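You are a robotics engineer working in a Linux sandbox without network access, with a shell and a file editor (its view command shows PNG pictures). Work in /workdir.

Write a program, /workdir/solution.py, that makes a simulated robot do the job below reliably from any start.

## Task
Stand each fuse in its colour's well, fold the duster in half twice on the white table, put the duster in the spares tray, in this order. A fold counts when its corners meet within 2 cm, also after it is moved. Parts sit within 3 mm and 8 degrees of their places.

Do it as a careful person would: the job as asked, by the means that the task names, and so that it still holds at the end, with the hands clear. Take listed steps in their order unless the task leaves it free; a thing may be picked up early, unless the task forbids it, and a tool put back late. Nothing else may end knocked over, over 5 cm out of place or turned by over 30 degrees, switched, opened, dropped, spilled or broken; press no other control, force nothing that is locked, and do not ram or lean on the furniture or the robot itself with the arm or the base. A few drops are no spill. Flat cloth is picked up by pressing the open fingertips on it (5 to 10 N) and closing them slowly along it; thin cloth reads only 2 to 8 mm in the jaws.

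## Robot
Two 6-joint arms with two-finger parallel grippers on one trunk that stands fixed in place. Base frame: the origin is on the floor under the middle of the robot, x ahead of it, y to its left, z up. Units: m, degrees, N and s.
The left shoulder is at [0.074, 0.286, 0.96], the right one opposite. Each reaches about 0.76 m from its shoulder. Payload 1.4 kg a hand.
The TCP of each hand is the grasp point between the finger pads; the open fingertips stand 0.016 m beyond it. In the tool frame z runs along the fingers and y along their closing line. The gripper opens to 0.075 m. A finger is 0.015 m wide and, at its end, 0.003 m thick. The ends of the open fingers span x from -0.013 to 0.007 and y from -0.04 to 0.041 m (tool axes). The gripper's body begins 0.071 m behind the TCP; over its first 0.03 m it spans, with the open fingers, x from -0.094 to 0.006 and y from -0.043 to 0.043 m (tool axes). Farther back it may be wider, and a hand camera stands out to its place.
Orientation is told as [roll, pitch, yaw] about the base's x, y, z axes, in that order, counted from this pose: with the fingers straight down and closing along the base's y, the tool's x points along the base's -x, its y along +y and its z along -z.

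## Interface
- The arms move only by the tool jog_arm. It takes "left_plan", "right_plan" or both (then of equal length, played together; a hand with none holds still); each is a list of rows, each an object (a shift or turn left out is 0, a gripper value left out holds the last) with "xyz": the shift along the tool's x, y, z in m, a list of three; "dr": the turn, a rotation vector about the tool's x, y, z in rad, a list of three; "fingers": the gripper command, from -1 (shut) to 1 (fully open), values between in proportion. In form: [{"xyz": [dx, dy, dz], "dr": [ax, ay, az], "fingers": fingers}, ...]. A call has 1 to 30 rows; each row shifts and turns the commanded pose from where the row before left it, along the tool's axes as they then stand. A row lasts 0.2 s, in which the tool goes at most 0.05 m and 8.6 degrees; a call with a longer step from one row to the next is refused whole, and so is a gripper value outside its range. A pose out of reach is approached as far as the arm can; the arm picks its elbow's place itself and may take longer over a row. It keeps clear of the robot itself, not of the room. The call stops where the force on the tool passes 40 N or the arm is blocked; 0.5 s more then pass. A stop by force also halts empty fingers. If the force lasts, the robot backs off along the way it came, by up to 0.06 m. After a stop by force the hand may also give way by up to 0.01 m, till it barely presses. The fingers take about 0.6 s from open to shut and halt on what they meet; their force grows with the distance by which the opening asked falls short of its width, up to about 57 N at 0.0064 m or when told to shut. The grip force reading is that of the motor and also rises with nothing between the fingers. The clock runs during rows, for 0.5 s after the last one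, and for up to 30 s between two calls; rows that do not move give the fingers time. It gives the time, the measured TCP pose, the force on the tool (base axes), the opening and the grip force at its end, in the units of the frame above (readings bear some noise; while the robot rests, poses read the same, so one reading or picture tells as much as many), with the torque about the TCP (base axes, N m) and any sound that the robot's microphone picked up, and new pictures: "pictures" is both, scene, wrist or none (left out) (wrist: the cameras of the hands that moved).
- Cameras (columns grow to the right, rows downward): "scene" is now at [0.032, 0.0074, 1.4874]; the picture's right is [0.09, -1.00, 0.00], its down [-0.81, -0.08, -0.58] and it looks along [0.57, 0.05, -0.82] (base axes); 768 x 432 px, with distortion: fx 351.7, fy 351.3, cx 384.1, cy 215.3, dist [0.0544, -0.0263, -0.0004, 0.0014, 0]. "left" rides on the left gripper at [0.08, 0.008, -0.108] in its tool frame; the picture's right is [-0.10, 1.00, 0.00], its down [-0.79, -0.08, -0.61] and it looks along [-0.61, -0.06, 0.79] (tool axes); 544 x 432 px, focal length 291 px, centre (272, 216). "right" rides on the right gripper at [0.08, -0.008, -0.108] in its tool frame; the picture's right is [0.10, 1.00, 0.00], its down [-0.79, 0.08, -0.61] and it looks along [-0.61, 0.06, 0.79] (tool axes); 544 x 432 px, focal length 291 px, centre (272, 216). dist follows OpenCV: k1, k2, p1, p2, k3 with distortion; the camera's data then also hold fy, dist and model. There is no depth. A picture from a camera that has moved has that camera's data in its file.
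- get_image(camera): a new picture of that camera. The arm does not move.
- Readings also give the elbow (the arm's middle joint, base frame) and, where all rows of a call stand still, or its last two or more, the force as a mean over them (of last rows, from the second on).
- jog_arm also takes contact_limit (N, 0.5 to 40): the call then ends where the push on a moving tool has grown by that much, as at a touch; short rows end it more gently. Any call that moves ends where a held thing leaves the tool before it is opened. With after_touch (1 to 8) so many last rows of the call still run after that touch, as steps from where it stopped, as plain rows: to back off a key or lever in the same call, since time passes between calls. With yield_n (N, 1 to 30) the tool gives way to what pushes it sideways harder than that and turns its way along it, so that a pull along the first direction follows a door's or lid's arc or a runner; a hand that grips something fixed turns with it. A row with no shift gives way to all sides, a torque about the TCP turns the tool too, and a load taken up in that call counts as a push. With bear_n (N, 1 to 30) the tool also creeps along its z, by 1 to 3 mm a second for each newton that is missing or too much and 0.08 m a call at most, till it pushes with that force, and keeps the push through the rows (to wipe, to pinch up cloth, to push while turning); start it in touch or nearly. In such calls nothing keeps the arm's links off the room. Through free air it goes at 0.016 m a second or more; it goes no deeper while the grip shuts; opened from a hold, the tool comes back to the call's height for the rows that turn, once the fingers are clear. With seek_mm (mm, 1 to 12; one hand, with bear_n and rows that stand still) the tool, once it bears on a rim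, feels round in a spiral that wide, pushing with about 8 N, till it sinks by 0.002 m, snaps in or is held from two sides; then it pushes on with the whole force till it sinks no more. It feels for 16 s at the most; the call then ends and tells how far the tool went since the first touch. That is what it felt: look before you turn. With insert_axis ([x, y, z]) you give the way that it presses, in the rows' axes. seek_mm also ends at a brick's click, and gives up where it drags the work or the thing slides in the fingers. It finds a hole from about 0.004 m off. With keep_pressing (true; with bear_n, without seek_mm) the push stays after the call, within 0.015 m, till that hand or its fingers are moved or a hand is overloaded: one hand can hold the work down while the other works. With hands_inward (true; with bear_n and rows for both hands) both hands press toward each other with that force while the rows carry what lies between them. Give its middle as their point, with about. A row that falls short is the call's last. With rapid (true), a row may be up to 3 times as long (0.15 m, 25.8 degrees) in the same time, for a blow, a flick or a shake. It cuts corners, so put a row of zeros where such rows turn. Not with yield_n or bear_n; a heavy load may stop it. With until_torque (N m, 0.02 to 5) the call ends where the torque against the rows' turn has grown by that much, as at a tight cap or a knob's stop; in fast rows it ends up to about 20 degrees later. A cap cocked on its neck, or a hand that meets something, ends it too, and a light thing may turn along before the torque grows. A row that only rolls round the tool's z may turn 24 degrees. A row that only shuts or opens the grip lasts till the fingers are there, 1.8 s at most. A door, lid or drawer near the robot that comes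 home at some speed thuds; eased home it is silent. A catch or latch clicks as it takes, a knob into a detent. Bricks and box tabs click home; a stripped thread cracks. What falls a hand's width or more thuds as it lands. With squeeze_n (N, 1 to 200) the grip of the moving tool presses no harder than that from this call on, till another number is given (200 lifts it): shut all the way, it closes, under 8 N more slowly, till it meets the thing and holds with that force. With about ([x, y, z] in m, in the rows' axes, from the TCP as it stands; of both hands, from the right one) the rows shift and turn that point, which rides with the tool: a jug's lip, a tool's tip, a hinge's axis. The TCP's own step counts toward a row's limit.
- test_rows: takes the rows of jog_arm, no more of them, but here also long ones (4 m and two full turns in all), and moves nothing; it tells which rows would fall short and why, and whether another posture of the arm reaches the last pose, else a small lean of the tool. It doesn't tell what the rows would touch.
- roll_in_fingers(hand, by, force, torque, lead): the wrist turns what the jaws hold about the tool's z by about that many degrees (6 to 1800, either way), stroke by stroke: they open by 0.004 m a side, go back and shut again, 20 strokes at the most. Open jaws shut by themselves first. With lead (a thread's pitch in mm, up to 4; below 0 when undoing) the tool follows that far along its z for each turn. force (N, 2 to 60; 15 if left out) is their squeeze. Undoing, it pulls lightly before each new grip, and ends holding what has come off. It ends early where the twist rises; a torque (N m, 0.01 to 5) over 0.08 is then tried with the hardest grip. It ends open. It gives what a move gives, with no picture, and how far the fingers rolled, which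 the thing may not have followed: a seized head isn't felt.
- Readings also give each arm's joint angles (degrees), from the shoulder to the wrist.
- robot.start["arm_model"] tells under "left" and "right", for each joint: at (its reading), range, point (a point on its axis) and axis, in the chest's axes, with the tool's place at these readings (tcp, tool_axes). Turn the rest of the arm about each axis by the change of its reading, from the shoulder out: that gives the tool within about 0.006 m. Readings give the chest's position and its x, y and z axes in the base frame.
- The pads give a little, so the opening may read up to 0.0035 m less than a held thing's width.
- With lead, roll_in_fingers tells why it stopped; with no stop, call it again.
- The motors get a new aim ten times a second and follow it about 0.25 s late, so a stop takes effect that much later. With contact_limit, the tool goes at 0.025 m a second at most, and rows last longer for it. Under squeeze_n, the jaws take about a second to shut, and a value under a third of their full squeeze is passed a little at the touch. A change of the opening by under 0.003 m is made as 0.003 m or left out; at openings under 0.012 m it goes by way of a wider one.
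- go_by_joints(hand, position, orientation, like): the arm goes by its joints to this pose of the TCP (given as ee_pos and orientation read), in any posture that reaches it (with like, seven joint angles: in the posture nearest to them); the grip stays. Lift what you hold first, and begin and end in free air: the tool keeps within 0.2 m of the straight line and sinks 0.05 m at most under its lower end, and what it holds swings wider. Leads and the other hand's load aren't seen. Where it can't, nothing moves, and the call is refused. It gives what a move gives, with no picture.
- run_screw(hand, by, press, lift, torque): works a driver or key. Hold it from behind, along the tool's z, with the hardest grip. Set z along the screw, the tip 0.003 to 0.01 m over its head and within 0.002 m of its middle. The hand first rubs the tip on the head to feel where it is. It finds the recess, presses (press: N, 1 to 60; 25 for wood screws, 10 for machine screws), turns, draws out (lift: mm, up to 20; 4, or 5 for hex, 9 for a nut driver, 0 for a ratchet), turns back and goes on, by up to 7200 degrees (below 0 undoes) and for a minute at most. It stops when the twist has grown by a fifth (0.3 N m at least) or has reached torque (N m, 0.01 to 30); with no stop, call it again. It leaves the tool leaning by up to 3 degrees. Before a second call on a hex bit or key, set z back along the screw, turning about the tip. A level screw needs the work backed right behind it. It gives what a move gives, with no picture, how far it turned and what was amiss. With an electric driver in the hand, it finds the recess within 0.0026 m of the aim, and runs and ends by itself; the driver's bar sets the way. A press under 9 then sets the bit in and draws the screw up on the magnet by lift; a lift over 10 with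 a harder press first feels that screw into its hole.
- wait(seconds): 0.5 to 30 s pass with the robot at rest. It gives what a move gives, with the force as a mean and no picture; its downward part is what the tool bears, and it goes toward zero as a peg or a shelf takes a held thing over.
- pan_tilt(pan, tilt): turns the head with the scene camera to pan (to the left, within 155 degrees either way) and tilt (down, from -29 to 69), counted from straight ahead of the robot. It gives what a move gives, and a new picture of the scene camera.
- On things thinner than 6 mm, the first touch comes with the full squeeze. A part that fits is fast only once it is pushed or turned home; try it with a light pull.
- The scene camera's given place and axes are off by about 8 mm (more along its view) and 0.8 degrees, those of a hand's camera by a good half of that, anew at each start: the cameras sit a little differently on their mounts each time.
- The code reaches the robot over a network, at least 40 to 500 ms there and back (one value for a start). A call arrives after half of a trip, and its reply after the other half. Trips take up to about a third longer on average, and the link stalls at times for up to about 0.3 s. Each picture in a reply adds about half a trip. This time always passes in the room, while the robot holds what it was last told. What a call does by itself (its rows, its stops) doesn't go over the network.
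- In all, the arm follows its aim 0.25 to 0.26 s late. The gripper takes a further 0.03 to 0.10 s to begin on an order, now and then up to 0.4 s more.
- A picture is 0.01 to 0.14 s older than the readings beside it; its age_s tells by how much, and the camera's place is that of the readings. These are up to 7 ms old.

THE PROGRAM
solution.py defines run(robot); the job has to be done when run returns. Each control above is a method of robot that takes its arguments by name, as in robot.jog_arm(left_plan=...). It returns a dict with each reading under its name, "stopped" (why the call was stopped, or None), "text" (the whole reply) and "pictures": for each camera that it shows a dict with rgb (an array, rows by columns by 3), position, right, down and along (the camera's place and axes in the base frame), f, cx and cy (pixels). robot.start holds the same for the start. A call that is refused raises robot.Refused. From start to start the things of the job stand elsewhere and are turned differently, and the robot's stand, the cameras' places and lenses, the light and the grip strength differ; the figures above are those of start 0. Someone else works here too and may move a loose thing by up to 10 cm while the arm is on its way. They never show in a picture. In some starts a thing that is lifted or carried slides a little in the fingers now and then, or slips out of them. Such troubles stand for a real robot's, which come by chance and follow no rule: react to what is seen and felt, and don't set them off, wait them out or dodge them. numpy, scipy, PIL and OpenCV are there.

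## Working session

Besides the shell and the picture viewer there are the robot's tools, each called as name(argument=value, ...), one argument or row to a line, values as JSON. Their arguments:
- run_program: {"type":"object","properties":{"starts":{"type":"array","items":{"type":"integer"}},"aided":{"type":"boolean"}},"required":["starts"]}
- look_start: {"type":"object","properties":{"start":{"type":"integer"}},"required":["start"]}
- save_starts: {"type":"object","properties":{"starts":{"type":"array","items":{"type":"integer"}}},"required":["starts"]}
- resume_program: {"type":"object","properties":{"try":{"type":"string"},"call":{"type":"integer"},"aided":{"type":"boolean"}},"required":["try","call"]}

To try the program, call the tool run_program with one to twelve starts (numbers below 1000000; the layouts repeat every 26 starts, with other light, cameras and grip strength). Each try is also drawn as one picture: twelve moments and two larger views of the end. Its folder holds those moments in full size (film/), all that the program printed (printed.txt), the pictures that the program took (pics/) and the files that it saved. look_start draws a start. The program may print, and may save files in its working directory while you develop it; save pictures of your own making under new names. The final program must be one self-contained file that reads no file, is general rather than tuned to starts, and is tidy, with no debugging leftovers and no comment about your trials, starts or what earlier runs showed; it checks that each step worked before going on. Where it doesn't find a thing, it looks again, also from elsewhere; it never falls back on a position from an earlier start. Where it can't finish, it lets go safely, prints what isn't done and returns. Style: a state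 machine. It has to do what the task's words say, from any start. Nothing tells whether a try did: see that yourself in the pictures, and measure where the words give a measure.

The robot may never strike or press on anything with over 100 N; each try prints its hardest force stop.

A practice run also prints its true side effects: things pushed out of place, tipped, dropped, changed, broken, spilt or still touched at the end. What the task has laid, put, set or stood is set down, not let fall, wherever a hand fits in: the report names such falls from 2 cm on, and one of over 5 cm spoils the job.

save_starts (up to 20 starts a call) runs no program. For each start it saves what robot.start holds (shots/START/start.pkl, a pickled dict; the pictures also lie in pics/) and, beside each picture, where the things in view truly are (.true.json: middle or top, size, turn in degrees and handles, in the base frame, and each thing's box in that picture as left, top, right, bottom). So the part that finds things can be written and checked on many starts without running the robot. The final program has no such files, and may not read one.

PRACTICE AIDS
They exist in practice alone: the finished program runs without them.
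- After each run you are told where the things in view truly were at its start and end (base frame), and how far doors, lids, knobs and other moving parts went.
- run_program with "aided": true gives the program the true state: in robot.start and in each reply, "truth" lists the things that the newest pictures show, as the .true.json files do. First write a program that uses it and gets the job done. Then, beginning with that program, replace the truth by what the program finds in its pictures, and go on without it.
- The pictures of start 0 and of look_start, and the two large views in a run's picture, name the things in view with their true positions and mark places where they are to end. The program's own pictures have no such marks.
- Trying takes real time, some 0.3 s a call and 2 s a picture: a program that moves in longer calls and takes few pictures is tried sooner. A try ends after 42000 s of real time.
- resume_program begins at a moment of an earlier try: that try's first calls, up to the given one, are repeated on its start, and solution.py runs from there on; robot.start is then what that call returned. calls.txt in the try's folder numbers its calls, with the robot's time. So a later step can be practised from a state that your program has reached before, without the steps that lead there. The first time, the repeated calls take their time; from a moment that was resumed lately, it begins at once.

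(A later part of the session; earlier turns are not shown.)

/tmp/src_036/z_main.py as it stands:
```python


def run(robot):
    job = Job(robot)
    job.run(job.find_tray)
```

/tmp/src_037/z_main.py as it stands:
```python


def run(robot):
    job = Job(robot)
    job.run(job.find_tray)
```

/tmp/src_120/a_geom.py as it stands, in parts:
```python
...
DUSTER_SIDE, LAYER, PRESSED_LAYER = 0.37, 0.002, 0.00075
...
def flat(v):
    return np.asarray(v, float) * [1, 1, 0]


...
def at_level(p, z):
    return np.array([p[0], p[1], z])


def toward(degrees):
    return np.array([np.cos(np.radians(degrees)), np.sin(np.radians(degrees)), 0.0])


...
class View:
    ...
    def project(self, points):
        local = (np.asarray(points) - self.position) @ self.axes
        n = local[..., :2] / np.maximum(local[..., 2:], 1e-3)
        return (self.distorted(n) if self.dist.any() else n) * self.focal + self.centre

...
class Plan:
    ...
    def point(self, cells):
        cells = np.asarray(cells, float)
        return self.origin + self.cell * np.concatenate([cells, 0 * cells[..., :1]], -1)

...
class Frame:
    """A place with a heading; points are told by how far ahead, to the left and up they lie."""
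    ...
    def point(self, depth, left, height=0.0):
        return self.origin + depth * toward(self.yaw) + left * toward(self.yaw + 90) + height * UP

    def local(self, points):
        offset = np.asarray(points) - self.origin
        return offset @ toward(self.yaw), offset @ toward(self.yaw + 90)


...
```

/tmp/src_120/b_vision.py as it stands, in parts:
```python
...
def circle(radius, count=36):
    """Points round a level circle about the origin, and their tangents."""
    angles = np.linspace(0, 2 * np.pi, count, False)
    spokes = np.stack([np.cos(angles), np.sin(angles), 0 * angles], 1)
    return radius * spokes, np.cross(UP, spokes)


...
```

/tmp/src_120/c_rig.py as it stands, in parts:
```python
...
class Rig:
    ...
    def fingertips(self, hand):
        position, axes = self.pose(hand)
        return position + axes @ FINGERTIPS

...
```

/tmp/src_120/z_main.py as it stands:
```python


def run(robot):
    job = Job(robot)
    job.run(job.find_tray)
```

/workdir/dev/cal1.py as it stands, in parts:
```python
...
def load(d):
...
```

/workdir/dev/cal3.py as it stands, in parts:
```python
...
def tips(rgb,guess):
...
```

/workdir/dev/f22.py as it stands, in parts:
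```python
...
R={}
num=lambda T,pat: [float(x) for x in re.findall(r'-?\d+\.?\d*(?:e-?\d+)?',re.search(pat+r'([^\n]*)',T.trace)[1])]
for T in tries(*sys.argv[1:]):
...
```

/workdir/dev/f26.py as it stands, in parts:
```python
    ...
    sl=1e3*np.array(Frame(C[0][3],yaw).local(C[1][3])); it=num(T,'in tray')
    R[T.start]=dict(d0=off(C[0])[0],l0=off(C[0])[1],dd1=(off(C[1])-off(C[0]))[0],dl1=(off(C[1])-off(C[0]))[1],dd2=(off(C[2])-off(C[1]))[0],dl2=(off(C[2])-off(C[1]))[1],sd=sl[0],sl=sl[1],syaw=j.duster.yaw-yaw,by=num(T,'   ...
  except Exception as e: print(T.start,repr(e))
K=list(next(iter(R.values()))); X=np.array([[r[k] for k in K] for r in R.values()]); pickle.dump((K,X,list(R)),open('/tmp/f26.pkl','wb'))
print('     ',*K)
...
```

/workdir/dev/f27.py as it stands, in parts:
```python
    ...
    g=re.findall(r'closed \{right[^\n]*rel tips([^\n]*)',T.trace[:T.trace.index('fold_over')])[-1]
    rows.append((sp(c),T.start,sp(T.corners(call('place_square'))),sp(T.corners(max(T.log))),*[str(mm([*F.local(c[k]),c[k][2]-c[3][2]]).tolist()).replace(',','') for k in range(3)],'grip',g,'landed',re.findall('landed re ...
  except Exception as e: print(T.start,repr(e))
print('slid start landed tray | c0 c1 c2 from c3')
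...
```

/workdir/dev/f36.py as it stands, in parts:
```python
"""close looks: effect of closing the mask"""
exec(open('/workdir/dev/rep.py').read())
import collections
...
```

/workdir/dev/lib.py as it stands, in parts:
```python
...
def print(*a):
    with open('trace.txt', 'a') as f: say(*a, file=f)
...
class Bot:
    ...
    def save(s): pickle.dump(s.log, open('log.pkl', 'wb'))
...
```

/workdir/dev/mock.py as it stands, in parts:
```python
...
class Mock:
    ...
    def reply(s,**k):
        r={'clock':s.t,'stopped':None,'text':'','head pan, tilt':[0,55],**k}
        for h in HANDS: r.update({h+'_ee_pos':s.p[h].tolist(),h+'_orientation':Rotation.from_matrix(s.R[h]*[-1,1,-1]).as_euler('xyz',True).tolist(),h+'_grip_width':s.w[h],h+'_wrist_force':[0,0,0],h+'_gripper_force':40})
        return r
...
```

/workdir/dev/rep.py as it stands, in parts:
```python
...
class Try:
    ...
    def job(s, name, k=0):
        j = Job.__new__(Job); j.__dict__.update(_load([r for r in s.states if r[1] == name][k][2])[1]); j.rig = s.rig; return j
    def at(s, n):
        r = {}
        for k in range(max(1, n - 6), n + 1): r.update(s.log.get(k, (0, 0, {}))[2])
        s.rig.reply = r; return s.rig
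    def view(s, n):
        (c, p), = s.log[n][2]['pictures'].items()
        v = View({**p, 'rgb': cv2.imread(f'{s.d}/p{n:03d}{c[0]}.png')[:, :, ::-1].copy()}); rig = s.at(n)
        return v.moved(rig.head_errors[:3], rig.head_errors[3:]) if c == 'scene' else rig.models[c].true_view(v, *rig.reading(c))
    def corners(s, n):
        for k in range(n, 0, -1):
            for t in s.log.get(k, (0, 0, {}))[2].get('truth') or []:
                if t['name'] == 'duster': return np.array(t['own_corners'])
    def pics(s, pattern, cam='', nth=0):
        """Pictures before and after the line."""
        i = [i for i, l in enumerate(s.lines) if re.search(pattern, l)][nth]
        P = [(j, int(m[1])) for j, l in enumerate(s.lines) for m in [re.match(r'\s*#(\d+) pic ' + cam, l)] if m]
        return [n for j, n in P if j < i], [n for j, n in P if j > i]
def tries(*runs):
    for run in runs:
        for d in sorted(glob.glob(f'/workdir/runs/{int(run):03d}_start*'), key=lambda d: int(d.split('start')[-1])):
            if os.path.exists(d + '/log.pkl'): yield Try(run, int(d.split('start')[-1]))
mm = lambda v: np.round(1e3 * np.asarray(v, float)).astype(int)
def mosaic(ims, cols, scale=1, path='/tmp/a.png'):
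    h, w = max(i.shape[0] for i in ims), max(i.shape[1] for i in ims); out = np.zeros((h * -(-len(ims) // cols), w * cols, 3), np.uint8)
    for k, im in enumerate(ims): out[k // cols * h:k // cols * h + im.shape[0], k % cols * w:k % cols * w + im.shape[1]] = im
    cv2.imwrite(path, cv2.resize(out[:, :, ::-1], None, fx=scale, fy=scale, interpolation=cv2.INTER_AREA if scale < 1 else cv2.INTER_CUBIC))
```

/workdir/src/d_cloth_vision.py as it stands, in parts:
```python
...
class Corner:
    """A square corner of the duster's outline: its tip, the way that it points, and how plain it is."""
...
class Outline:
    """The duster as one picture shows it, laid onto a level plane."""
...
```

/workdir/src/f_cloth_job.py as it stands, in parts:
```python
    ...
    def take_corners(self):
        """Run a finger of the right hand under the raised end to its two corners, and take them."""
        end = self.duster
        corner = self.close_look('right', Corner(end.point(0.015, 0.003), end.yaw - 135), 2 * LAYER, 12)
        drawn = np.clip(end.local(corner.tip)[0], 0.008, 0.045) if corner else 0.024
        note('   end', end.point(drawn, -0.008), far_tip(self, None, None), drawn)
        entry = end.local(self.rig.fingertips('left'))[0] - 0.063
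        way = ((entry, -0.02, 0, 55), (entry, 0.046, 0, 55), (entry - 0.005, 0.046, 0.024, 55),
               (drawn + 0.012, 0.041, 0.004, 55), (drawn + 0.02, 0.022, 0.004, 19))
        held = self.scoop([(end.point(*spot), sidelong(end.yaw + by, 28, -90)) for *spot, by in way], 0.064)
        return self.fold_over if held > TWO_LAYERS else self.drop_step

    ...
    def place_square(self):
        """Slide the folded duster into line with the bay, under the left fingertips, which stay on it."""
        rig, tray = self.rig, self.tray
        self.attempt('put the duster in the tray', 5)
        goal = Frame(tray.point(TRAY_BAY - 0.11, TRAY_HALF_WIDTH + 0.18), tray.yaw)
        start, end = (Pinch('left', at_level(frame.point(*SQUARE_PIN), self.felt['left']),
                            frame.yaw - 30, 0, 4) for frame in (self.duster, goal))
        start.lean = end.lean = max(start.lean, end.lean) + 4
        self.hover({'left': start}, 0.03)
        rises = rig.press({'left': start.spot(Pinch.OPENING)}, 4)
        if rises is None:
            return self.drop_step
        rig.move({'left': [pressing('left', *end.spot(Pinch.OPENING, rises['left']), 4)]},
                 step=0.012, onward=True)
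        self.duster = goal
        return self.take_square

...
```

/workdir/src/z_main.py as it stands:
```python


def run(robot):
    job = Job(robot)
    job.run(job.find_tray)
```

```bash
cd /workdir && cat > dev/f37.py <<'EOF'
"""second fold: landing, ridge after release"""
exec(open('/workdir/dev/rep.py').read())
R=[]
def nums(s): return [float(x) for x in re.findall(r'-?\d+\.?\d*(?:e-?\d+)?',s)]
for T in tries(*sys.argv[1:]):
  try:
    tr=T.trace; a=tr.rindex(' fold_over'); seg=tr[a:]; seg=seg[:re.search(r'#\d+ t=\d+ (smooth_corner|survey_duster)',seg).start()]
    last=[l for l in seg.split('\n') if l.startswith('TRUTH')][-1]
    top=nums(last.split('top')[1])[0]; d23=nums(last.split('2-3')[1])[:3]; d12=nums(last.split('1-2')[1])[:3]
    grip=nums(re.findall(r'closed \{right[^\n]*rel tips([^\n]*)',tr[:a])[-1]); land=nums(re.findall('landed rel tips([^\n]*)',seg)[-1])
    pre=[l for l in seg[:seg.index('landed')].split('\n') if l.startswith('TRUTH')][-1]; p23=nums(pre.split('2-3')[1])[:3]
    aim=nums(re.findall(r'aimed ([^\n]*)',seg)[-1]); c3=np.array(nums(pre.split('top')[0])[9:12])
    F=Frame(c3,15); tl,trr=F.local(np.array(aim[:3])),F.local(np.array(aim[3:6]))
    E=T.corners(max(T.log)); yaw=T.job('fold_over').tray.yaw; e=mm(Frame(E[3],yaw).local(E[2]))
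    sp=lambda e: int(round(1e3*max(np.linalg.norm(a-b) for a in e for b in e)))
    R.append([int(T.run),T.start,*grip[3:],*land[3:],*tl,*trr,aim[5]-740,top,*d23,*e,sp(E)])
  except Exception as e: pass
R=np.round(R).astype(int); np.save('/tmp/f37.npy',R); np.set_printoptions(linewidth=200,suppress=True,threshold=100000)
print('run start | grip2 xyz | land2 xyz | tipL xy | tipR xyz | top | 2-3 xyz | tray 2-3 xy, spread',len(R))
print(R[np.argsort(R[:,13])])
EOF
python dev/f37.py 99 116 117 118 119 120 122
```

```text
run start | grip2 xyz | land2 xyz | tipL xy | tipR xyz | top | 2-3 xyz | tray 2-3 xy, spread 45
[[ 122 1457  -25  -23    9  -22   24   24  144  -52   38  -34   26   21   -1   -5    9   -2    0   11]
 [  99 1261  -12  -36   16   -8   21   28  132  -51   23  -33   18   22   -1   -7    5   -2   -6    8]
 [ 116 1277  -29  -27    9  -21   24   20  144  -64   48  -39   28   22   11    9    4    8   11   14]
 [  99 1271  -17  -28   24  -13   37   34  146  -65   38  -48   16   22    6   -2   11    5   -2   12]
 [ 122 1479  -22  -21   20  -16   27   31  140  -57   40  -42   20   22   -1    5   13    0    1   10]
 [ 120 1367  -10  -37   11   -7   26   26  135  -42   25  -31   22   23    1    5   10   -1    1    8]
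 [  99 1270   -6  -37    7   -4   31   24  134  -46   23  -25   21   23    8   11   11    8    2   12]
 [ 116 1275  -21  -30   10  -17   34   22  141  -50   35  -39   22   23   -4    6    6    1    5   12]
 [ 120 1369  -15  -17   11  -14   43   26  138  -61   33  -52   19   23   -6    3    4   -9    0   13]
 [ 120 1368   -8  -29   12   -5   29   30  126  -60   22  -38   21   24   -4   -2    4   -5    1    8]
 [ 120 1354    3  -39   19    4   30   35  121  -50   10  -34   16   24   -7   -3   13   -8   -4   17]
 [ 116 1284  -21  -23   13  -18   22   27  137  -56   35  -35   20   24    4   -4    5   -1   -4    6]
 [ 122 1466  -22  -13   12  -18   28   25  145  -51   41  -42   21   24    3   -1    7    1    0    8]
 [ 122 1464  -26  -31   15  -22   21   29  141  -50   47  -35   22   24    0   -3    4    4   21   22]
 [  99 1269  -17  -24    8  -12   30   19  139  -70   28  -41   29   24    3   -4    5    2    1    7]
 [ 116 1285  -17  -25   12  -14   48   30  131  -67   33  -46   22   24    4    8   13    5    0   15]
 [ 122 1465  -20  -27    8  -11   19   17  133  -66   23  -41   30   24   -5   -6   17   -6   -3   13]
 [ 122 1462  -27  -24    9  -23    8   17  141  -38   35  -35   28   25   -2   -7   12    2   -5   12]
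 [ 122 1456   -6  -33   16   -4   27   29  129  -43   19  -40   15   25    0  -10   11    3  -32   34]
 [ 122 1460  -17  -32    7  -13   20   18  146  -44   37  -27   26   25    7   -5    5    2    1    5]
 [ 116 1293  -32  -34   14  -23   28   25  153  -49   43  -35   20   25    0   -6    8    1    0   12]
 [ 116 1291  -21  -13   15  -19   37   35  127  -65   33  -52   16   25   -3   -8    4   -3   -1    5]
 [ 116 1292  -16  -42   12   -8   16   23  128  -37   19  -29   23   25  -10    0   11   -9   -2   15]
 [ 116 1290  -13  -20   16  -11   36   33  128  -56   29  -39   17   26    2    1    5    0   -2    7]
 [ 120 1362  -24  -17   14  -20   38   27  141  -58   35  -44   20   26   -2   -3    5   -4   -2    6]
 [ 120 1372  -17  -24    5  -14   36   21  140  -52   37  -38   28   26    6    4    5    3    3    8]
 [ 120 1287  -17  -37   18  -13   21   32  137  -43   30  -31   17   26   -1   -5    4   -7   -2   17]
 [  99 1268  -16  -33    6  -14   39   22  137  -48   27  -27   27   26    9    9    7    7    5   13]
 [  99 1267  -36  -30   16  -29   30   27  150  -60   48  -44   19   26   -5   -9    4    0    3   14]
 [  99 1262  -10  -42   10   -5   24   26  123  -41   13  -25   20   26   -8    0   10   -8   -1   12]
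 [  99 1266  -11  -41    9   -6   24   20  137  -33   25  -23   23   26    5    4   11    1    3    9]
 [  99 1264   -9  -27   16   -7   27   32  121  -55   17  -32   19   26   -7    0    3   -7   -2   10]
 [ 120 1359   -7  -31    5   -7   37   22  129  -56   23  -36   27   27   -1    7    4    1    1    6]
 [  99 1263  -12  -36   14   -8   12   28  129  -41   22  -20   20   27    1    0    6   -3    2   10]
 [ 120 1352  -10   12  -13   -9  -29   21  127  -52   25  -39   22   27   -9  -21   10   -4   -3   40]
 [ 120 1374  -15  -33    8   -9   17   23  127  -43   29  -26   28   28   -1   -4   11   -3   -2   13]
 [ 116 1288  -11  -37    9   -8   12   23  106  -42   -2  -30   23   29  -27  -17    3  -42   -7   43]
 [ 122 1459  -27  -28    9  -20   19   21  144  -51   37  -39   25   29   -5  -25    4   -5   -5    9]
 [ 120 1373   -9  -31   10   -6   32   20  133  -59   32  -44   26   30   -1   -5    5   -8   -1   10]
 [ 116 1286   -8  -32   12   -5   14   27  122  -50   17  -27   22   30   -4   -8    4  -11   -3   12]
 [ 122 1463   -6  -35   13   -4   38   31  126  -52   29  -32   18   31    1   10    8   -3   11   14]
 [ 116 1289  -21  -32   13  -14   18   29  129  -49   26  -37   16   33   -2  -12    8    1   -5    9]
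 [  99 1265  -10  -31    6   -7   44   18  139  -52   31  -26   28   35   11   23    1   11    6   18]
 [ 122 1458   -4  -29   17   -1   27   31  120  -54   12  -33   17   38   -5   -5    9   -7   -4   14]
 [  99 1260  -11  -39    4   -5   27   18  125  -54   17  -29   30   39   -5   -3    5   -3    1    9]]
```

```bash
cd /workdir && cat > /tmp/q.py <<'EOF'
exec(open('/workdir/dev/rep.py').read())
ims=[]
for s in (1459,1464,1460):
    T=Try(122,s); b,a=T.pics('landed','',-1)
    for n in b[-2:]+a[:2]:
        v=T.view(n); c=list(T.log[n][2]['pictures'])[0]; im=v.rgb.copy()
        cv2.putText(im,f'{s} {n}{c[0]}',(5,25),0,0.9,(0,0,255),2); ims.append(im[:330])
mosaic(ims,4,0.7)
EOF
python /tmp/q.py
```

```text
(no output)
```

View /tmp/a.png

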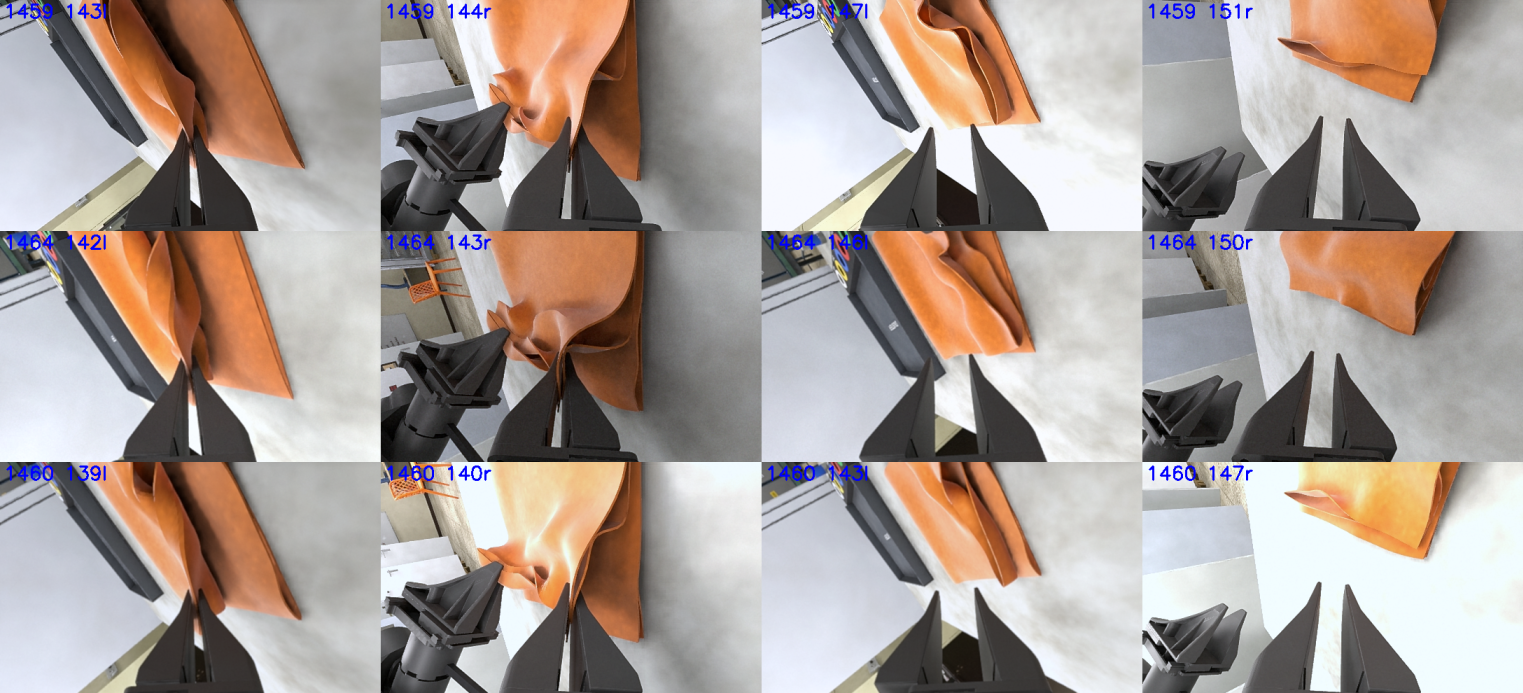

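```bash
cd /workdir && cat > dev/f38.py <<'EOF'
"""take_square: reading vs shift"""
exec(open('/workdir/dev/rep.py').read())
R=[]
def nums(s): return [float(x) for x in re.findall(r'-?\d+\.?\d*(?:e-?\d+)?',s)]
for T in tries(*sys.argv[1:]):
  try:
    tr=T.trace; a=tr.rindex(' take_square'); b=tr.index(' stow',a)
    w=nums(re.findall(r'closed \{right: \(([^,]*)',tr[a:b])[-1])[0]
    yaw=T.job('take_square').tray.yaw; call=int([r for r in T.states if r[1]=='take_square'][0][0])
    d=lambda E: mm(Frame((E[3]+E[0])/2,yaw).local((E[2]+E[1])/2))
    sz=re.findall(r'survey [^\n]*size ([^\n]*)',tr[:a]); sz=mm(nums(sz[-1])[:2]) if sz else [0,0]
    c2=int([r for r in T.states if r[1]=='stow'][-1][0]); w2=T.at(c2+1).reply['right_grip_width']
    R.append([int(T.run),T.start,round(10*w),round(1e4*w2),*sz,*d(T.corners(call+3)),*d(T.corners(max(T.log)))])
  except Exception as e: pass
R=np.round(R).astype(int); np.save('/tmp/f38.npy',R); np.set_printoptions(linewidth=200,suppress=True,threshold=100000)
print('run start read read2 | size | table xy | tray xy',len(R)); print(np.percentile(R,[0,10,25,50,75,90,100],axis=0).round().astype(int))
print(R[(R[:,2]>75)|(abs(R[:,9])>12)|(abs(R[:,7])>14)])
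import matplotlib; matplotlib.use('Agg')
EOF
sed -i '$d' dev/f38.py; python dev/f38.py $(seq 73 122)
```

```text
run start read read2 | size | table xy | tray xy 148
[[  73  755   31   31  183  173  -26  -31  -26  -24]
 [  74  812   34   34  186  184   -8  -11   -9   -4]
 [  76  895   37   36  188  187   -3   -7   -3   -1]
 [  81 1150   60   58  191  188    1   -2    2    1]
 [  99 1267   67   65  194  190    6    4    5    6]
 [ 120 1368   81   73  197  192    8   10   10   13]
 [ 122 1479  136  136  214  197   22   27   27   40]]
[[  73  755   61   61  192  191    3   21   11   10]
 [  73  757   90   87  201  189   -2   16    9   24]
 [  73  758   37   37  194  192  -19  -31  -19  -13]
 [  73  760   95   95  187  191   -1   14    0   24]
 [  73  789   34   34  201  191    1   16   -1   12]
 [  73  792   57   55  201  186    8  -20   11   -1]
 [  74  807   65   65  194  177    3   15    9   17]
 [  74  809  100  100  189  193  -10    0  -10   20]
 [  75  864   72   72  196  185    6   15   10   10]
 [  75  867   81   75  192  188   -5    2   -2   23]
 [  75  872   32   31  198  182  -26  -17  -20    9]
 [  76  885  118  118  186  178   -3   -5   10   18]
 [  76  888   35   35  188  181   -7    0    0   27]
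 [  76  890   60   60  192  184   12   16   11   11]
 [  76  913   40   40  197  183    6   -9    3   40]
 [  76  915  106  106  186  190    7  -22    0   32]
 [  76  918  100  100  195  193   11   24    9   30]
 [  76  929  110  110  202  189    8   12   15   23]
 [  77  937   43   43  190  194    6   27   12   30]
 [  77  945  136  136  186  185   -9   -3   -6   15]
 [  80 1071  122   35  191  197   -6  -25   -7  -22]
 [  80 1075   89   86  191  192    6   -8    8    0]
 [  80 1080  123  123  193  190    2  -13    2  -13]
 [  80 1110   84   81  191  188    7   -4    4   -1]
 [  80 1122   34   34  198  192    8   -7    5  -21]
 [  80 1137   76   36  199  193    9  -10   10   -5]
 [  82 1200   38   38  195  188  -10  -17   -8   -4]
 [  82 1227   35   35  206  191    5   -5   10  -18]
 [  83 1248   36   34  187  179    8   17   16   18]
 [  83 1259  104  104  193  192   11   -9   10   -8]
 [ 122 1456   39   39  187  188    1   -8    1  -24]
 [ 122 1459   40   36  190  185   -8  -24   -5   -5]
 [ 122 1462   82   82  191  186   -1   -5    1   -3]
 [ 122 1464  117  104  189  179   -6   -3    3   21]]
```

```bash
cd /workdir && grep -n -A12 "^def peek\|^def show" dev/wrap.py | head -40; grep -n "    def " src/a_geom.py | head -40; cat > /tmp/q.py <<'EOF'
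exec(open('/workdir/dev/rep.py').read())
ims=[]
for r,s in ((122,1459),(122,1464),(99,1265)):
    T=Try(r,s); b,a=T.pics('landed','',-1); sc=T.pics('landed','scene',-1)[0]
    for n in sc[-1:]+b[-2:]:
        v=T.view(n); c=list(T.log[n][2]['pictures'])[0]; im=v.rgb.copy(); F=Frame(T.corners(n)[3],15)
        for d in (0,0.06,0.12,0.18):
            for l in (0,-0.185):
                p=v.pixels(F.point(d,l,0.008)) if hasattr(v,'pixels') else v.project(F.point(d,l,0.008))
                if np.isfinite(p).all(): cv2.circle(im,tuple(int(x) for x in np.clip(np.ravel(p)[:2],-999,999)),3,(0,0,255),-1)
        if c=='scene': im=cv2.resize(im[60:276,250:522],None,fx=2,fy=2)
        cv2.putText(im,f'{s} {n}{c[0]}',(5,25),0,0.9,(0,0,255),2); ims.append(im)
mosaic(ims,3,0.7)
EOF
python /tmp/q.py
```

```text
35:def peek(job, cams):
36-    for c in cams: job.rig.look(c)
37-    return ''
38-class Spy:
39-    def __init__(s, robot, n=0):
40-        s._r, s.n, s.start, s.Refused, s.log, s.rig = robot, n, robot.start, robot.Refused, {}, None
41-        for t in robot.start.get('truth') or []: TRUTH[t['name']] = t
42-    def __getattr__(s, name):
43-        def call(**kw):
44-            s.n += 1
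45-            r = getattr(s._r, name)(**kw)
46-            for c, p in (r.get('pictures') or {}).items(): cv2.imwrite(f'p{s.n:03d}{c[0]}.png', p['rgb'][:, :, ::-1]); note(f'  #{s.n} pic {c}')
47-            for t in r.get('truth') or []:
--
88:def show(job):
89-    """Close view of the far left corner from the far left side, and one from the head."""
90-    rig, end = job.rig, job.duster
91-    rig.travel({'left': within_reach('left', *tips_at(end.point(0.15, 0.165, 0.07), tool(end.yaw)))}, job.level(0.07), opening=0)
92-    rig.look('left')
93-    return ''
163:    def __init__(self, picture):
172:    def moved(self, shift, rotation, pivot=None):
179:    def distorted(self, n):
187:    def project(self, points):
192:    def rays(self, pixels):
198:    def on_level(self, pixels, z):
202:    def shows(self, points, margin=0):
206:    def sample(self, points, image=None):
218:    def __init__(self, middle, half, cell):
223:    def point(self, cells):
227:    def cells(self, points):
234:    def __init__(self, origin, yaw):
237:    def point(self, depth, left, height=0.0):
240:    def local(self, points):
248:    def __init__(self, origin, yaw, order):
252:    def point(self, depth, left, height=0.0):
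255:    def well(self, colour):
258:    def over_table(self, point, margin=0.0):
262:    def ground(self, point):
266:    def clearance(self, points):
```

View /tmp/a.png

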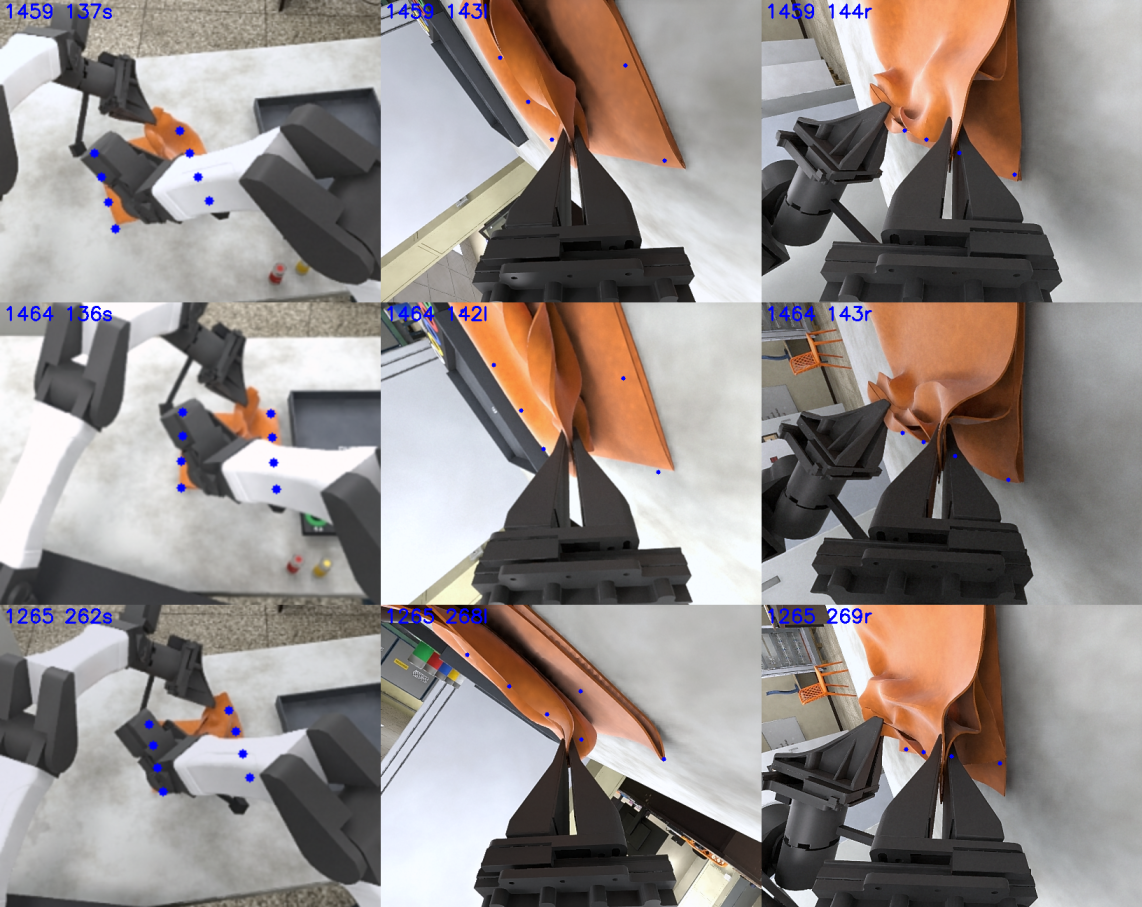

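```bash
cd /workdir && cat > dev/f39.py <<'EOF'
"""landing picture: lower corner relative to the tips vs result"""
exec(open('/workdir/dev/rep.py').read())
R=[]
for T in tries(*sys.argv[1:]):
  try:
    b,a=T.pics('landed','right',-1); n=b[-1]; v=T.view(n); j=T.job('fold_over',-1); tips=T.at(n).fingertips('right'); yaw=j.place.yaw
    g=Corner(Frame(at_level(tips,j.felt['right']+LAYER),yaw).point(-0.036,0.04),yaw+135)
    O=Outline(v,g.tip,0.06,0.001); rim=O.edge[np.linalg.norm(flat(O.edge-g.tip),axis=1)<0.04]; tip=rim[np.argmax(rim@toward(yaw+135))]
    m=Frame(tip,yaw).local(tips); C=T.corners(n); t=Frame(C[3],yaw).local(tips); p=Frame(C[3],yaw).local((C[1]+C[2])/2)
    E=T.corners(a[0]); d=Frame((E[3]+E[0])/2,yaw).local((E[2]+E[1])/2)
    R.append([int(T.run),T.start,*mm(m),mm(tips[2]-j.felt['right']),*mm(t),*mm(p),mm((C[1][2]+C[2][2])/2-.74),*mm(d)])
  except Exception as e: pass
R=np.array(R); np.save('/tmp/f39.npy',R); np.set_printoptions(linewidth=200,suppress=True,precision=2)
print('run start | seen tips xy z | true-corner tips xy | held xy z | result xy',len(R)); print(np.percentile(R,[0,10,50,90,100],axis=0).round().astype(int)); print(R.std(0))
print(np.corrcoef(R[:,2:].T)[-5:])
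print(R[(abs(R[:,-1])>14)|(abs(R[:,-2])>14)])
EOF
python dev/f39.py $(seq 81 122)
```

```text
run start | seen tips xy z | true-corner tips xy | held xy z | result xy 94
[[  81 1061   15  -55   19   -2  -53  -10  -45   38  -27  -26]
 [  81 1168   24  -50   21   17  -43   11  -24   42   -8  -12]
 [ 102 1262   37  -41   23   29  -34   16  -13   46    1   -4]
 [ 122 1457   45  -31   26   42  -23   24   -6   52    8    6]
 [ 122 1479   56  -28   33   48  -17   31   17   65   23   10]]
[16.19 88.44  7.9   6.9   2.17  9.61  8.04  5.59  8.38  4.15  6.87  6.94]
[[ 0.4   0.15 -0.09  0.54 -0.08  1.    0.16 -0.17  0.55  0.25]
 [-0.35  0.07 -0.08 -0.25  0.37  0.16  1.    0.09  0.21  0.6 ]
 [ 0.33  0.18  0.82  0.18 -0.06 -0.17  0.09  1.   -0.38  0.  ]
 [ 0.03 -0.12 -0.23  0.32  0.11  0.55  0.21 -0.38  1.    0.32]
 [-0.08  0.1  -0.1  -0.15  0.13  0.25  0.6   0.    0.32  1.  ]]
[[  81 1151   42  -36   27   26  -36   14   -9   58  -16  -12]
 [  82 1200   34  -47   26   37  -35   15  -11   52  -12  -16]
 [  83 1253   30  -40   24   25  -18   31   -7   38   23   -4]
 [  83 1256   29  -37   22   35  -24   19  -14   39   10  -18]
 [ 116 1288   32  -39   23   -2  -30  -10  -19   44  -15   -9]
 [ 120 1352   40  -39   24   25  -39   17  -45   44  -27  -19]
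 [ 122 1459   39  -44   22   37  -39   17  -24   44   -4  -26]]
```

save_starts(
  starts=[1500,1501,1502,1503,1504,1505,1506,1507,1508,1509,1510,1511,1512,1513,1514,1515,1516,1461,1460,1479],
)

```text
shots/1500: start.pkl, pics/000_scene.true.json, pics/000_right.true.json, pics/000_left.true.json
shots/1501: start.pkl, pics/000_scene.true.json, pics/000_right.true.json, pics/000_left.true.json
shots/1502: start.pkl, pics/000_scene.true.json, pics/000_right.true.json, pics/000_left.true.json
shots/1503: start.pkl, pics/000_scene.true.json, pics/000_right.true.json, pics/000_left.true.json
shots/1504: start.pkl, pics/000_scene.true.json, pics/000_right.true.json, pics/000_left.true.json
shots/1505: start.pkl, pics/000_scene.true.json, pics/000_right.true.json, pics/000_left.true.json
shots/1506: start.pkl, pics/000_scene.true.json, pics/000_right.true.json, pics/000_left.true.json
shots/1507: start.pkl, pics/000_scene.true.json, pics/000_right.true.json, pics/000_left.true.json
shots/1508: start.pkl, pics/000_scene.true.json, pics/000_right.true.json, pics/000_left.true.json
shots/1509: start.pkl, pics/000_scene.true.json, pics/000_right.true.json, pics/000_left.true.json
shots/1510: start.pkl, pics/000_scene.true.json, pics/000_right.true.json, pics/000_left.true.json
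shots/1511: start.pkl, pics/000_scene.true.json, pics/000_right.true.json, pics/000_left.true.json
shots/1512: start.pkl, pics/000_scene.true.json, pics/000_right.true.json, pics/000_left.true.json
shots/1513: start.pkl, pics/000_scene.true.json, pics/000_right.true.json, pics/000_left.true.json
shots/1514: start.pkl, pics/000_scene.true.json, pics/000_right.true.json, pics/000_left.true.json
shots/1515: start.pkl, pics/000_scene.true.json, pics/000_right.true.json, pics/000_left.true.json
shots/1516: start.pkl, pics/000_scene.true.json, pics/000_right.true.json, pics/000_left.true.json
shots/1461: start.pkl, pics/000_scene.true.json, pics/000_right.true.json, pics/000_left.true.json
shots/1460: start.pkl, pics/000_scene.true.json, pics/000_right.true.json, pics/000_left.true.json
shots/1479: start.pkl, pics/000_scene.true.json, pics/000_right.true.json, pics/000_left.true.json
```

```bash
cd /workdir; ls shots | wc -l; ls shots/1461 shots/1461/pics
```

```text
47
shots/1461:
pics
start.pkl

shots/1461/pics:
000_left.json
000_left.png
000_left.true.json
000_right.json
000_right.png
000_right.true.json
000_scene.json
000_scene.png
000_scene.true.json
```

```bash
cd /workdir && cat > dev/f40.py <<'EOF'
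"""exposure / cast / grain / sharpness of the cameras at saved starts"""
import glob,pickle,numpy as np,cv2
R=[]
for d in sorted(glob.glob('/workdir/shots/*')):
    s=int(d.split('/')[-1]); P=pickle.load(open(d+'/start.pkl','rb'))['pictures']; row=[s]
    for c in ('scene','left','right'):
        rgb=P[c]['rgb'].astype(float); g=rgb.mean(2); lo,hi=np.percentile(g,[80,92]); m=(g>=lo)&(g<=hi); w=rgb[m].mean(0)
        lo,hi=np.percentile(g,[5,25]); dk=rgb[(g>=lo)&(g<=hi)].mean(0)
        noise=np.median(np.abs(g-cv2.blur(g,(3,3)))[(g>=lo)&(g<=hi)])
        row+=[w.mean(),100*w[2]/w[0],100*w[1]/((w[0]+w[2])/2),10*noise]
    R.append(row)
R=np.round(R).astype(int); np.set_printoptions(linewidth=200)
print(len(R),'bright b/r g noise  x scene,left,right'); print(np.percentile(R,[0,5,50,95,100],axis=0).round().astype(int))
for k in range(1,13): o=np.argsort(R[:,k]); print(k,[tuple(R[i,[0,k]].tolist()) for i in [*o[:2],*o[-2:]]])
print(R[np.isin(R[:,0],[1460,1461,1479])])
EOF
python dev/f40.py
```

```text
47 bright b/r g noise  x scene,left,right
[[   0  169   82   99    4  182   81  100    4  151   80  100    4]
 [   2  177   88  100    5  187   84  100    4  169   87  101    5]
 [  23  205   97  102    9  214   95  102    8  196   96  103    9]
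 [1514  220  105  104   14  234  104  104   13  240  103  105   14]
 [1516  235  107  105   15  246  110  105   14  254  106  105   14]]
1 [(1515, 169), (21, 173), (1510, 223), (1063, 235)]
2 [(1460, 82), (1513, 87), (13, 107), (1508, 107)]
3 [(16, 99), (1460, 100), (20, 104), (4, 105)]
4 [(1508, 4), (11, 5), (1503, 15), (1063, 15)]
5 [(1063, 182), (1508, 182), (1514, 238), (19, 246)]
6 [(1479, 81), (1063, 83), (13, 108), (1511, 110)]
7 [(1479, 100), (25, 100), (20, 104), (14, 105)]
8 [(22, 4), (4, 4), (1504, 14), (2, 14)]
9 [(1510, 151), (7, 165), (1460, 241), (1461, 254)]
10 [(14, 80), (22, 85), (1512, 105), (1511, 106)]
11 [(1461, 100), (25, 100), (1502, 105), (2, 105)]
12 [(7, 4), (1063, 5), (1461, 14), (24, 14)]
[[1460  215   82  100    9  228   88  103    5  241   90  103    7]
 [1461  218   92  101    6  225   91  103   13  254  100  100   14]
 [1479  211   99  101    5  223   81  100    5  194  101  101   11]]
```

save_starts(
  starts=[2000,2001,2002,2003,2004,2005,2006,2007,2008,2009,2010,2011,2012,2013,2014,2015,2016,2017,2018,2019],
)

```text
shots/2000: start.pkl, pics/000_scene.true.json, pics/000_right.true.json, pics/000_left.true.json
shots/2001: start.pkl, pics/000_scene.true.json, pics/000_right.true.json, pics/000_left.true.json
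shots/2002: start.pkl, pics/000_scene.true.json, pics/000_right.true.json, pics/000_left.true.json
shots/2003: start.pkl, pics/000_scene.true.json, pics/000_right.true.json, pics/000_left.true.json
shots/2004: start.pkl, pics/000_scene.true.json, pics/000_right.true.json, pics/000_left.true.json
shots/2005: start.pkl, pics/000_scene.true.json, pics/000_right.true.json, pics/000_left.true.json
shots/2006: start.pkl, pics/000_scene.true.json, pics/000_right.true.json, pics/000_left.true.json
shots/2007: start.pkl, pics/000_scene.true.json, pics/000_right.true.json, pics/000_left.true.json
shots/2008: start.pkl, pics/000_scene.true.json, pics/000_right.true.json, pics/000_left.true.json
shots/2009: start.pkl, pics/000_scene.true.json, pics/000_right.true.json, pics/000_left.true.json
shots/2010: start.pkl, pics/000_scene.true.json, pics/000_right.true.json, pics/000_left.true.json
shots/2011: start.pkl, pics/000_scene.true.json, pics/000_right.true.json, pics/000_left.true.json
shots/2012: start.pkl, pics/000_scene.true.json, pics/000_right.true.json, pics/000_left.true.json
shots/2013: start.pkl, pics/000_scene.true.json, pics/000_right.true.json, pics/000_left.true.json
shots/2014: start.pkl, pics/000_scene.true.json, pics/000_right.true.json, pics/000_left.true.json
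shots/2015: start.pkl, pics/000_scene.true.json, pics/000_right.true.json, pics/000_left.true.json
shots/2016: start.pkl, pics/000_scene.true.json, pics/000_right.true.json, pics/000_left.true.json
shots/2017: start.pkl, pics/000_scene.true.json, pics/000_right.true.json, pics/000_left.true.json
shots/2018: start.pkl, pics/000_scene.true.json, pics/000_right.true.json, pics/000_left.true.json
shots/2019: start.pkl, pics/000_scene.true.json, pics/000_right.true.json, pics/000_left.true.json
```

save_starts(
  starts=[2020,2021,2022,2023,2024,2025,2026,2027,2028,2029,2030,2031,2032,2033,2034,2035,2036,2037,2038,2039],
)

```text
shots/2020: start.pkl, pics/000_scene.true.json, pics/000_right.true.json, pics/000_left.true.json
shots/2021: start.pkl, pics/000_scene.true.json, pics/000_right.true.json, pics/000_left.true.json
shots/2022: start.pkl, pics/000_scene.true.json, pics/000_right.true.json, pics/000_left.true.json
shots/2023: start.pkl, pics/000_scene.true.json, pics/000_right.true.json, pics/000_left.true.json
shots/2024: start.pkl, pics/000_scene.true.json, pics/000_right.true.json, pics/000_left.true.json
shots/2025: start.pkl, pics/000_scene.true.json, pics/000_right.true.json, pics/000_left.true.json
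shots/2026: start.pkl, pics/000_scene.true.json, pics/000_right.true.json, pics/000_left.true.json
shots/2027: start.pkl, pics/000_scene.true.json, pics/000_right.true.json, pics/000_left.true.json
shots/2028: start.pkl, pics/000_scene.true.json, pics/000_right.true.json, pics/000_left.true.json
shots/2029: start.pkl, pics/000_scene.true.json, pics/000_right.true.json, pics/000_left.true.json
shots/2030: start.pkl, pics/000_scene.true.json, pics/000_right.true.json, pics/000_left.true.json
shots/2031: start.pkl, pics/000_scene.true.json, pics/000_right.true.json, pics/000_left.true.json
shots/2032: start.pkl, pics/000_scene.true.json, pics/000_right.true.json, pics/000_left.true.json
shots/2033: start.pkl, pics/000_scene.true.json, pics/000_right.true.json, pics/000_left.true.json
shots/2034: start.pkl, pics/000_scene.true.json, pics/000_right.true.json, pics/000_left.true.json
shots/2035: start.pkl, pics/000_scene.true.json, pics/000_right.true.json, pics/000_left.true.json
shots/2036: start.pkl, pics/000_scene.true.json, pics/000_right.true.json, pics/000_left.true.json
shots/2037: start.pkl, pics/000_scene.true.json, pics/000_right.true.json, pics/000_left.true.json
shots/2038: start.pkl, pics/000_scene.true.json, pics/000_right.true.json, pics/000_left.true.json
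shots/2039: start.pkl, pics/000_scene.true.json, pics/000_right.true.json, pics/000_left.true.json
```

save_starts(
  starts=[2040,2041,2042,2043,2044,2045,2046,2047,2048,2049,2050,2051,2052,2053,2054,2055,2056,2057,2058,2059],
)

```text
shots/2040: start.pkl, pics/000_scene.true.json, pics/000_right.true.json, pics/000_left.true.json
shots/2041: start.pkl, pics/000_scene.true.json, pics/000_right.true.json, pics/000_left.true.json
shots/2042: start.pkl, pics/000_scene.true.json, pics/000_right.true.json, pics/000_left.true.json
shots/2043: start.pkl, pics/000_scene.true.json, pics/000_right.true.json, pics/000_left.true.json
shots/2044: start.pkl, pics/000_scene.true.json, pics/000_right.true.json, pics/000_left.true.json
shots/2045: start.pkl, pics/000_scene.true.json, pics/000_right.true.json, pics/000_left.true.json
shots/2046: start.pkl, pics/000_scene.true.json, pics/000_right.true.json, pics/000_left.true.json
shots/2047: start.pkl, pics/000_scene.true.json, pics/000_right.true.json, pics/000_left.true.json
shots/2048: start.pkl, pics/000_scene.true.json, pics/000_right.true.json, pics/000_left.true.json
shots/2049: start.pkl, pics/000_scene.true.json, pics/000_right.true.json, pics/000_left.true.json
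shots/2050: start.pkl, pics/000_scene.true.json, pics/000_right.true.json, pics/000_left.true.json
shots/2051: start.pkl, pics/000_scene.true.json, pics/000_right.true.json, pics/000_left.true.json
shots/2052: start.pkl, pics/000_scene.true.json, pics/000_right.true.json, pics/000_left.true.json
shots/2053: start.pkl, pics/000_scene.true.json, pics/000_right.true.json, pics/000_left.true.json
shots/2054: start.pkl, pics/000_scene.true.json, pics/000_right.true.json, pics/000_left.true.json
shots/2055: start.pkl, pics/000_scene.true.json, pics/000_right.true.json, pics/000_left.true.json
shots/2056: start.pkl, pics/000_scene.true.json, pics/000_right.true.json, pics/000_left.true.json
shots/2057: start.pkl, pics/000_scene.true.json, pics/000_right.true.json, pics/000_left.true.json
shots/2058: start.pkl, pics/000_scene.true.json, pics/000_right.true.json, pics/000_left.true.json
shots/2059: start.pkl, pics/000_scene.true.json, pics/000_right.true.json, pics/000_left.true.json
```

save_starts(
  starts=[2060,2061,2062,2063,2064,2065,2066,2067,2068,2069,2070,2071,2072,2073,2074,2075,2076,2077,2078,2079],
)

```text
shots/2060: start.pkl, pics/000_scene.true.json, pics/000_right.true.json, pics/000_left.true.json
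shots/2061: start.pkl, pics/000_scene.true.json, pics/000_right.true.json, pics/000_left.true.json
shots/2062: start.pkl, pics/000_scene.true.json, pics/000_right.true.json, pics/000_left.true.json
shots/2063: start.pkl, pics/000_scene.true.json, pics/000_right.true.json, pics/000_left.true.json
shots/2064: start.pkl, pics/000_scene.true.json, pics/000_right.true.json, pics/000_left.true.json
shots/2065: start.pkl, pics/000_scene.true.json, pics/000_right.true.json, pics/000_left.true.json
shots/2066: start.pkl, pics/000_scene.true.json, pics/000_right.true.json, pics/000_left.true.json
shots/2067: start.pkl, pics/000_scene.true.json, pics/000_right.true.json, pics/000_left.true.json
shots/2068: start.pkl, pics/000_scene.true.json, pics/000_right.true.json, pics/000_left.true.json
shots/2069: start.pkl, pics/000_scene.true.json, pics/000_right.true.json, pics/000_left.true.json
shots/2070: start.pkl, pics/000_scene.true.json, pics/000_right.true.json, pics/000_left.true.json
shots/2071: start.pkl, pics/000_scene.true.json, pics/000_right.true.json, pics/000_left.true.json
shots/2072: start.pkl, pics/000_scene.true.json, pics/000_right.true.json, pics/000_left.true.json
shots/2073: start.pkl, pics/000_scene.true.json, pics/000_right.true.json, pics/000_left.true.json
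shots/2074: start.pkl, pics/000_scene.true.json, pics/000_right.true.json, pics/000_left.true.json
shots/2075: start.pkl, pics/000_scene.true.json, pics/000_right.true.json, pics/000_left.true.json
shots/2076: start.pkl, pics/000_scene.true.json, pics/000_right.true.json, pics/000_left.true.json
shots/2077: start.pkl, pics/000_scene.true.json, pics/000_right.true.json, pics/000_left.true.json
shots/2078: start.pkl, pics/000_scene.true.json, pics/000_right.true.json, pics/000_left.true.json
shots/2079: start.pkl, pics/000_scene.true.json, pics/000_right.true.json, pics/000_left.true.json
```

```bash
cd /workdir && python dev/f40.py; python dev/build.py extra=w2
```

```text
127 bright b/r g noise  x scene,left,right
[[   0  169   82   99    4  151   80  100    4  151   72   96    4]
 [   6  177   88  100    4  184   86  101    4  168   87  100    4]
 [2016  202   97  102    9  211   95  103    8  197   96  102    9]
 [2073  224  106  103   14  239  105  104   14  228  106  104   14]
 [2079  235  110  105   15  254  111  105   15  254  120  107   14]]
1 [(1515, 169), (2054, 171), (2010, 234), (1063, 235)]
2 [(1460, 82), (2030, 84), (2004, 107), (2020, 110)]
3 [(16, 99), (2025, 99), (2079, 104), (4, 105)]
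4 [(1508, 4), (2041, 4), (1063, 15), (2055, 15)]
5 [(2000, 151), (2039, 164), (2012, 250), (2015, 254)]
6 [(2024, 80), (1479, 81), (1511, 110), (2057, 111)]
7 [(1479, 100), (2006, 100), (14, 105), (2066, 105)]
8 [(2007, 4), (2056, 4), (2049, 15), (2063, 15)]
9 [(1510, 151), (2077, 153), (1461, 254), (2036, 254)]
10 [(2074, 72), (14, 80), (2023, 109), (2065, 120)]
11 [(2043, 96), (2074, 98), (2065, 105), (2053, 107)]
12 [(2003, 4), (2053, 4), (2070, 14), (24, 14)]
[[1460  215   82  100    9  228   88  103    5  241   90  103    7]
 [1461  218   92  101    6  225   91  103   13  254  100  100   14]
 [1479  211   99  101    5  223   81  100    5  194  101  101   11]]
2134 lines
```

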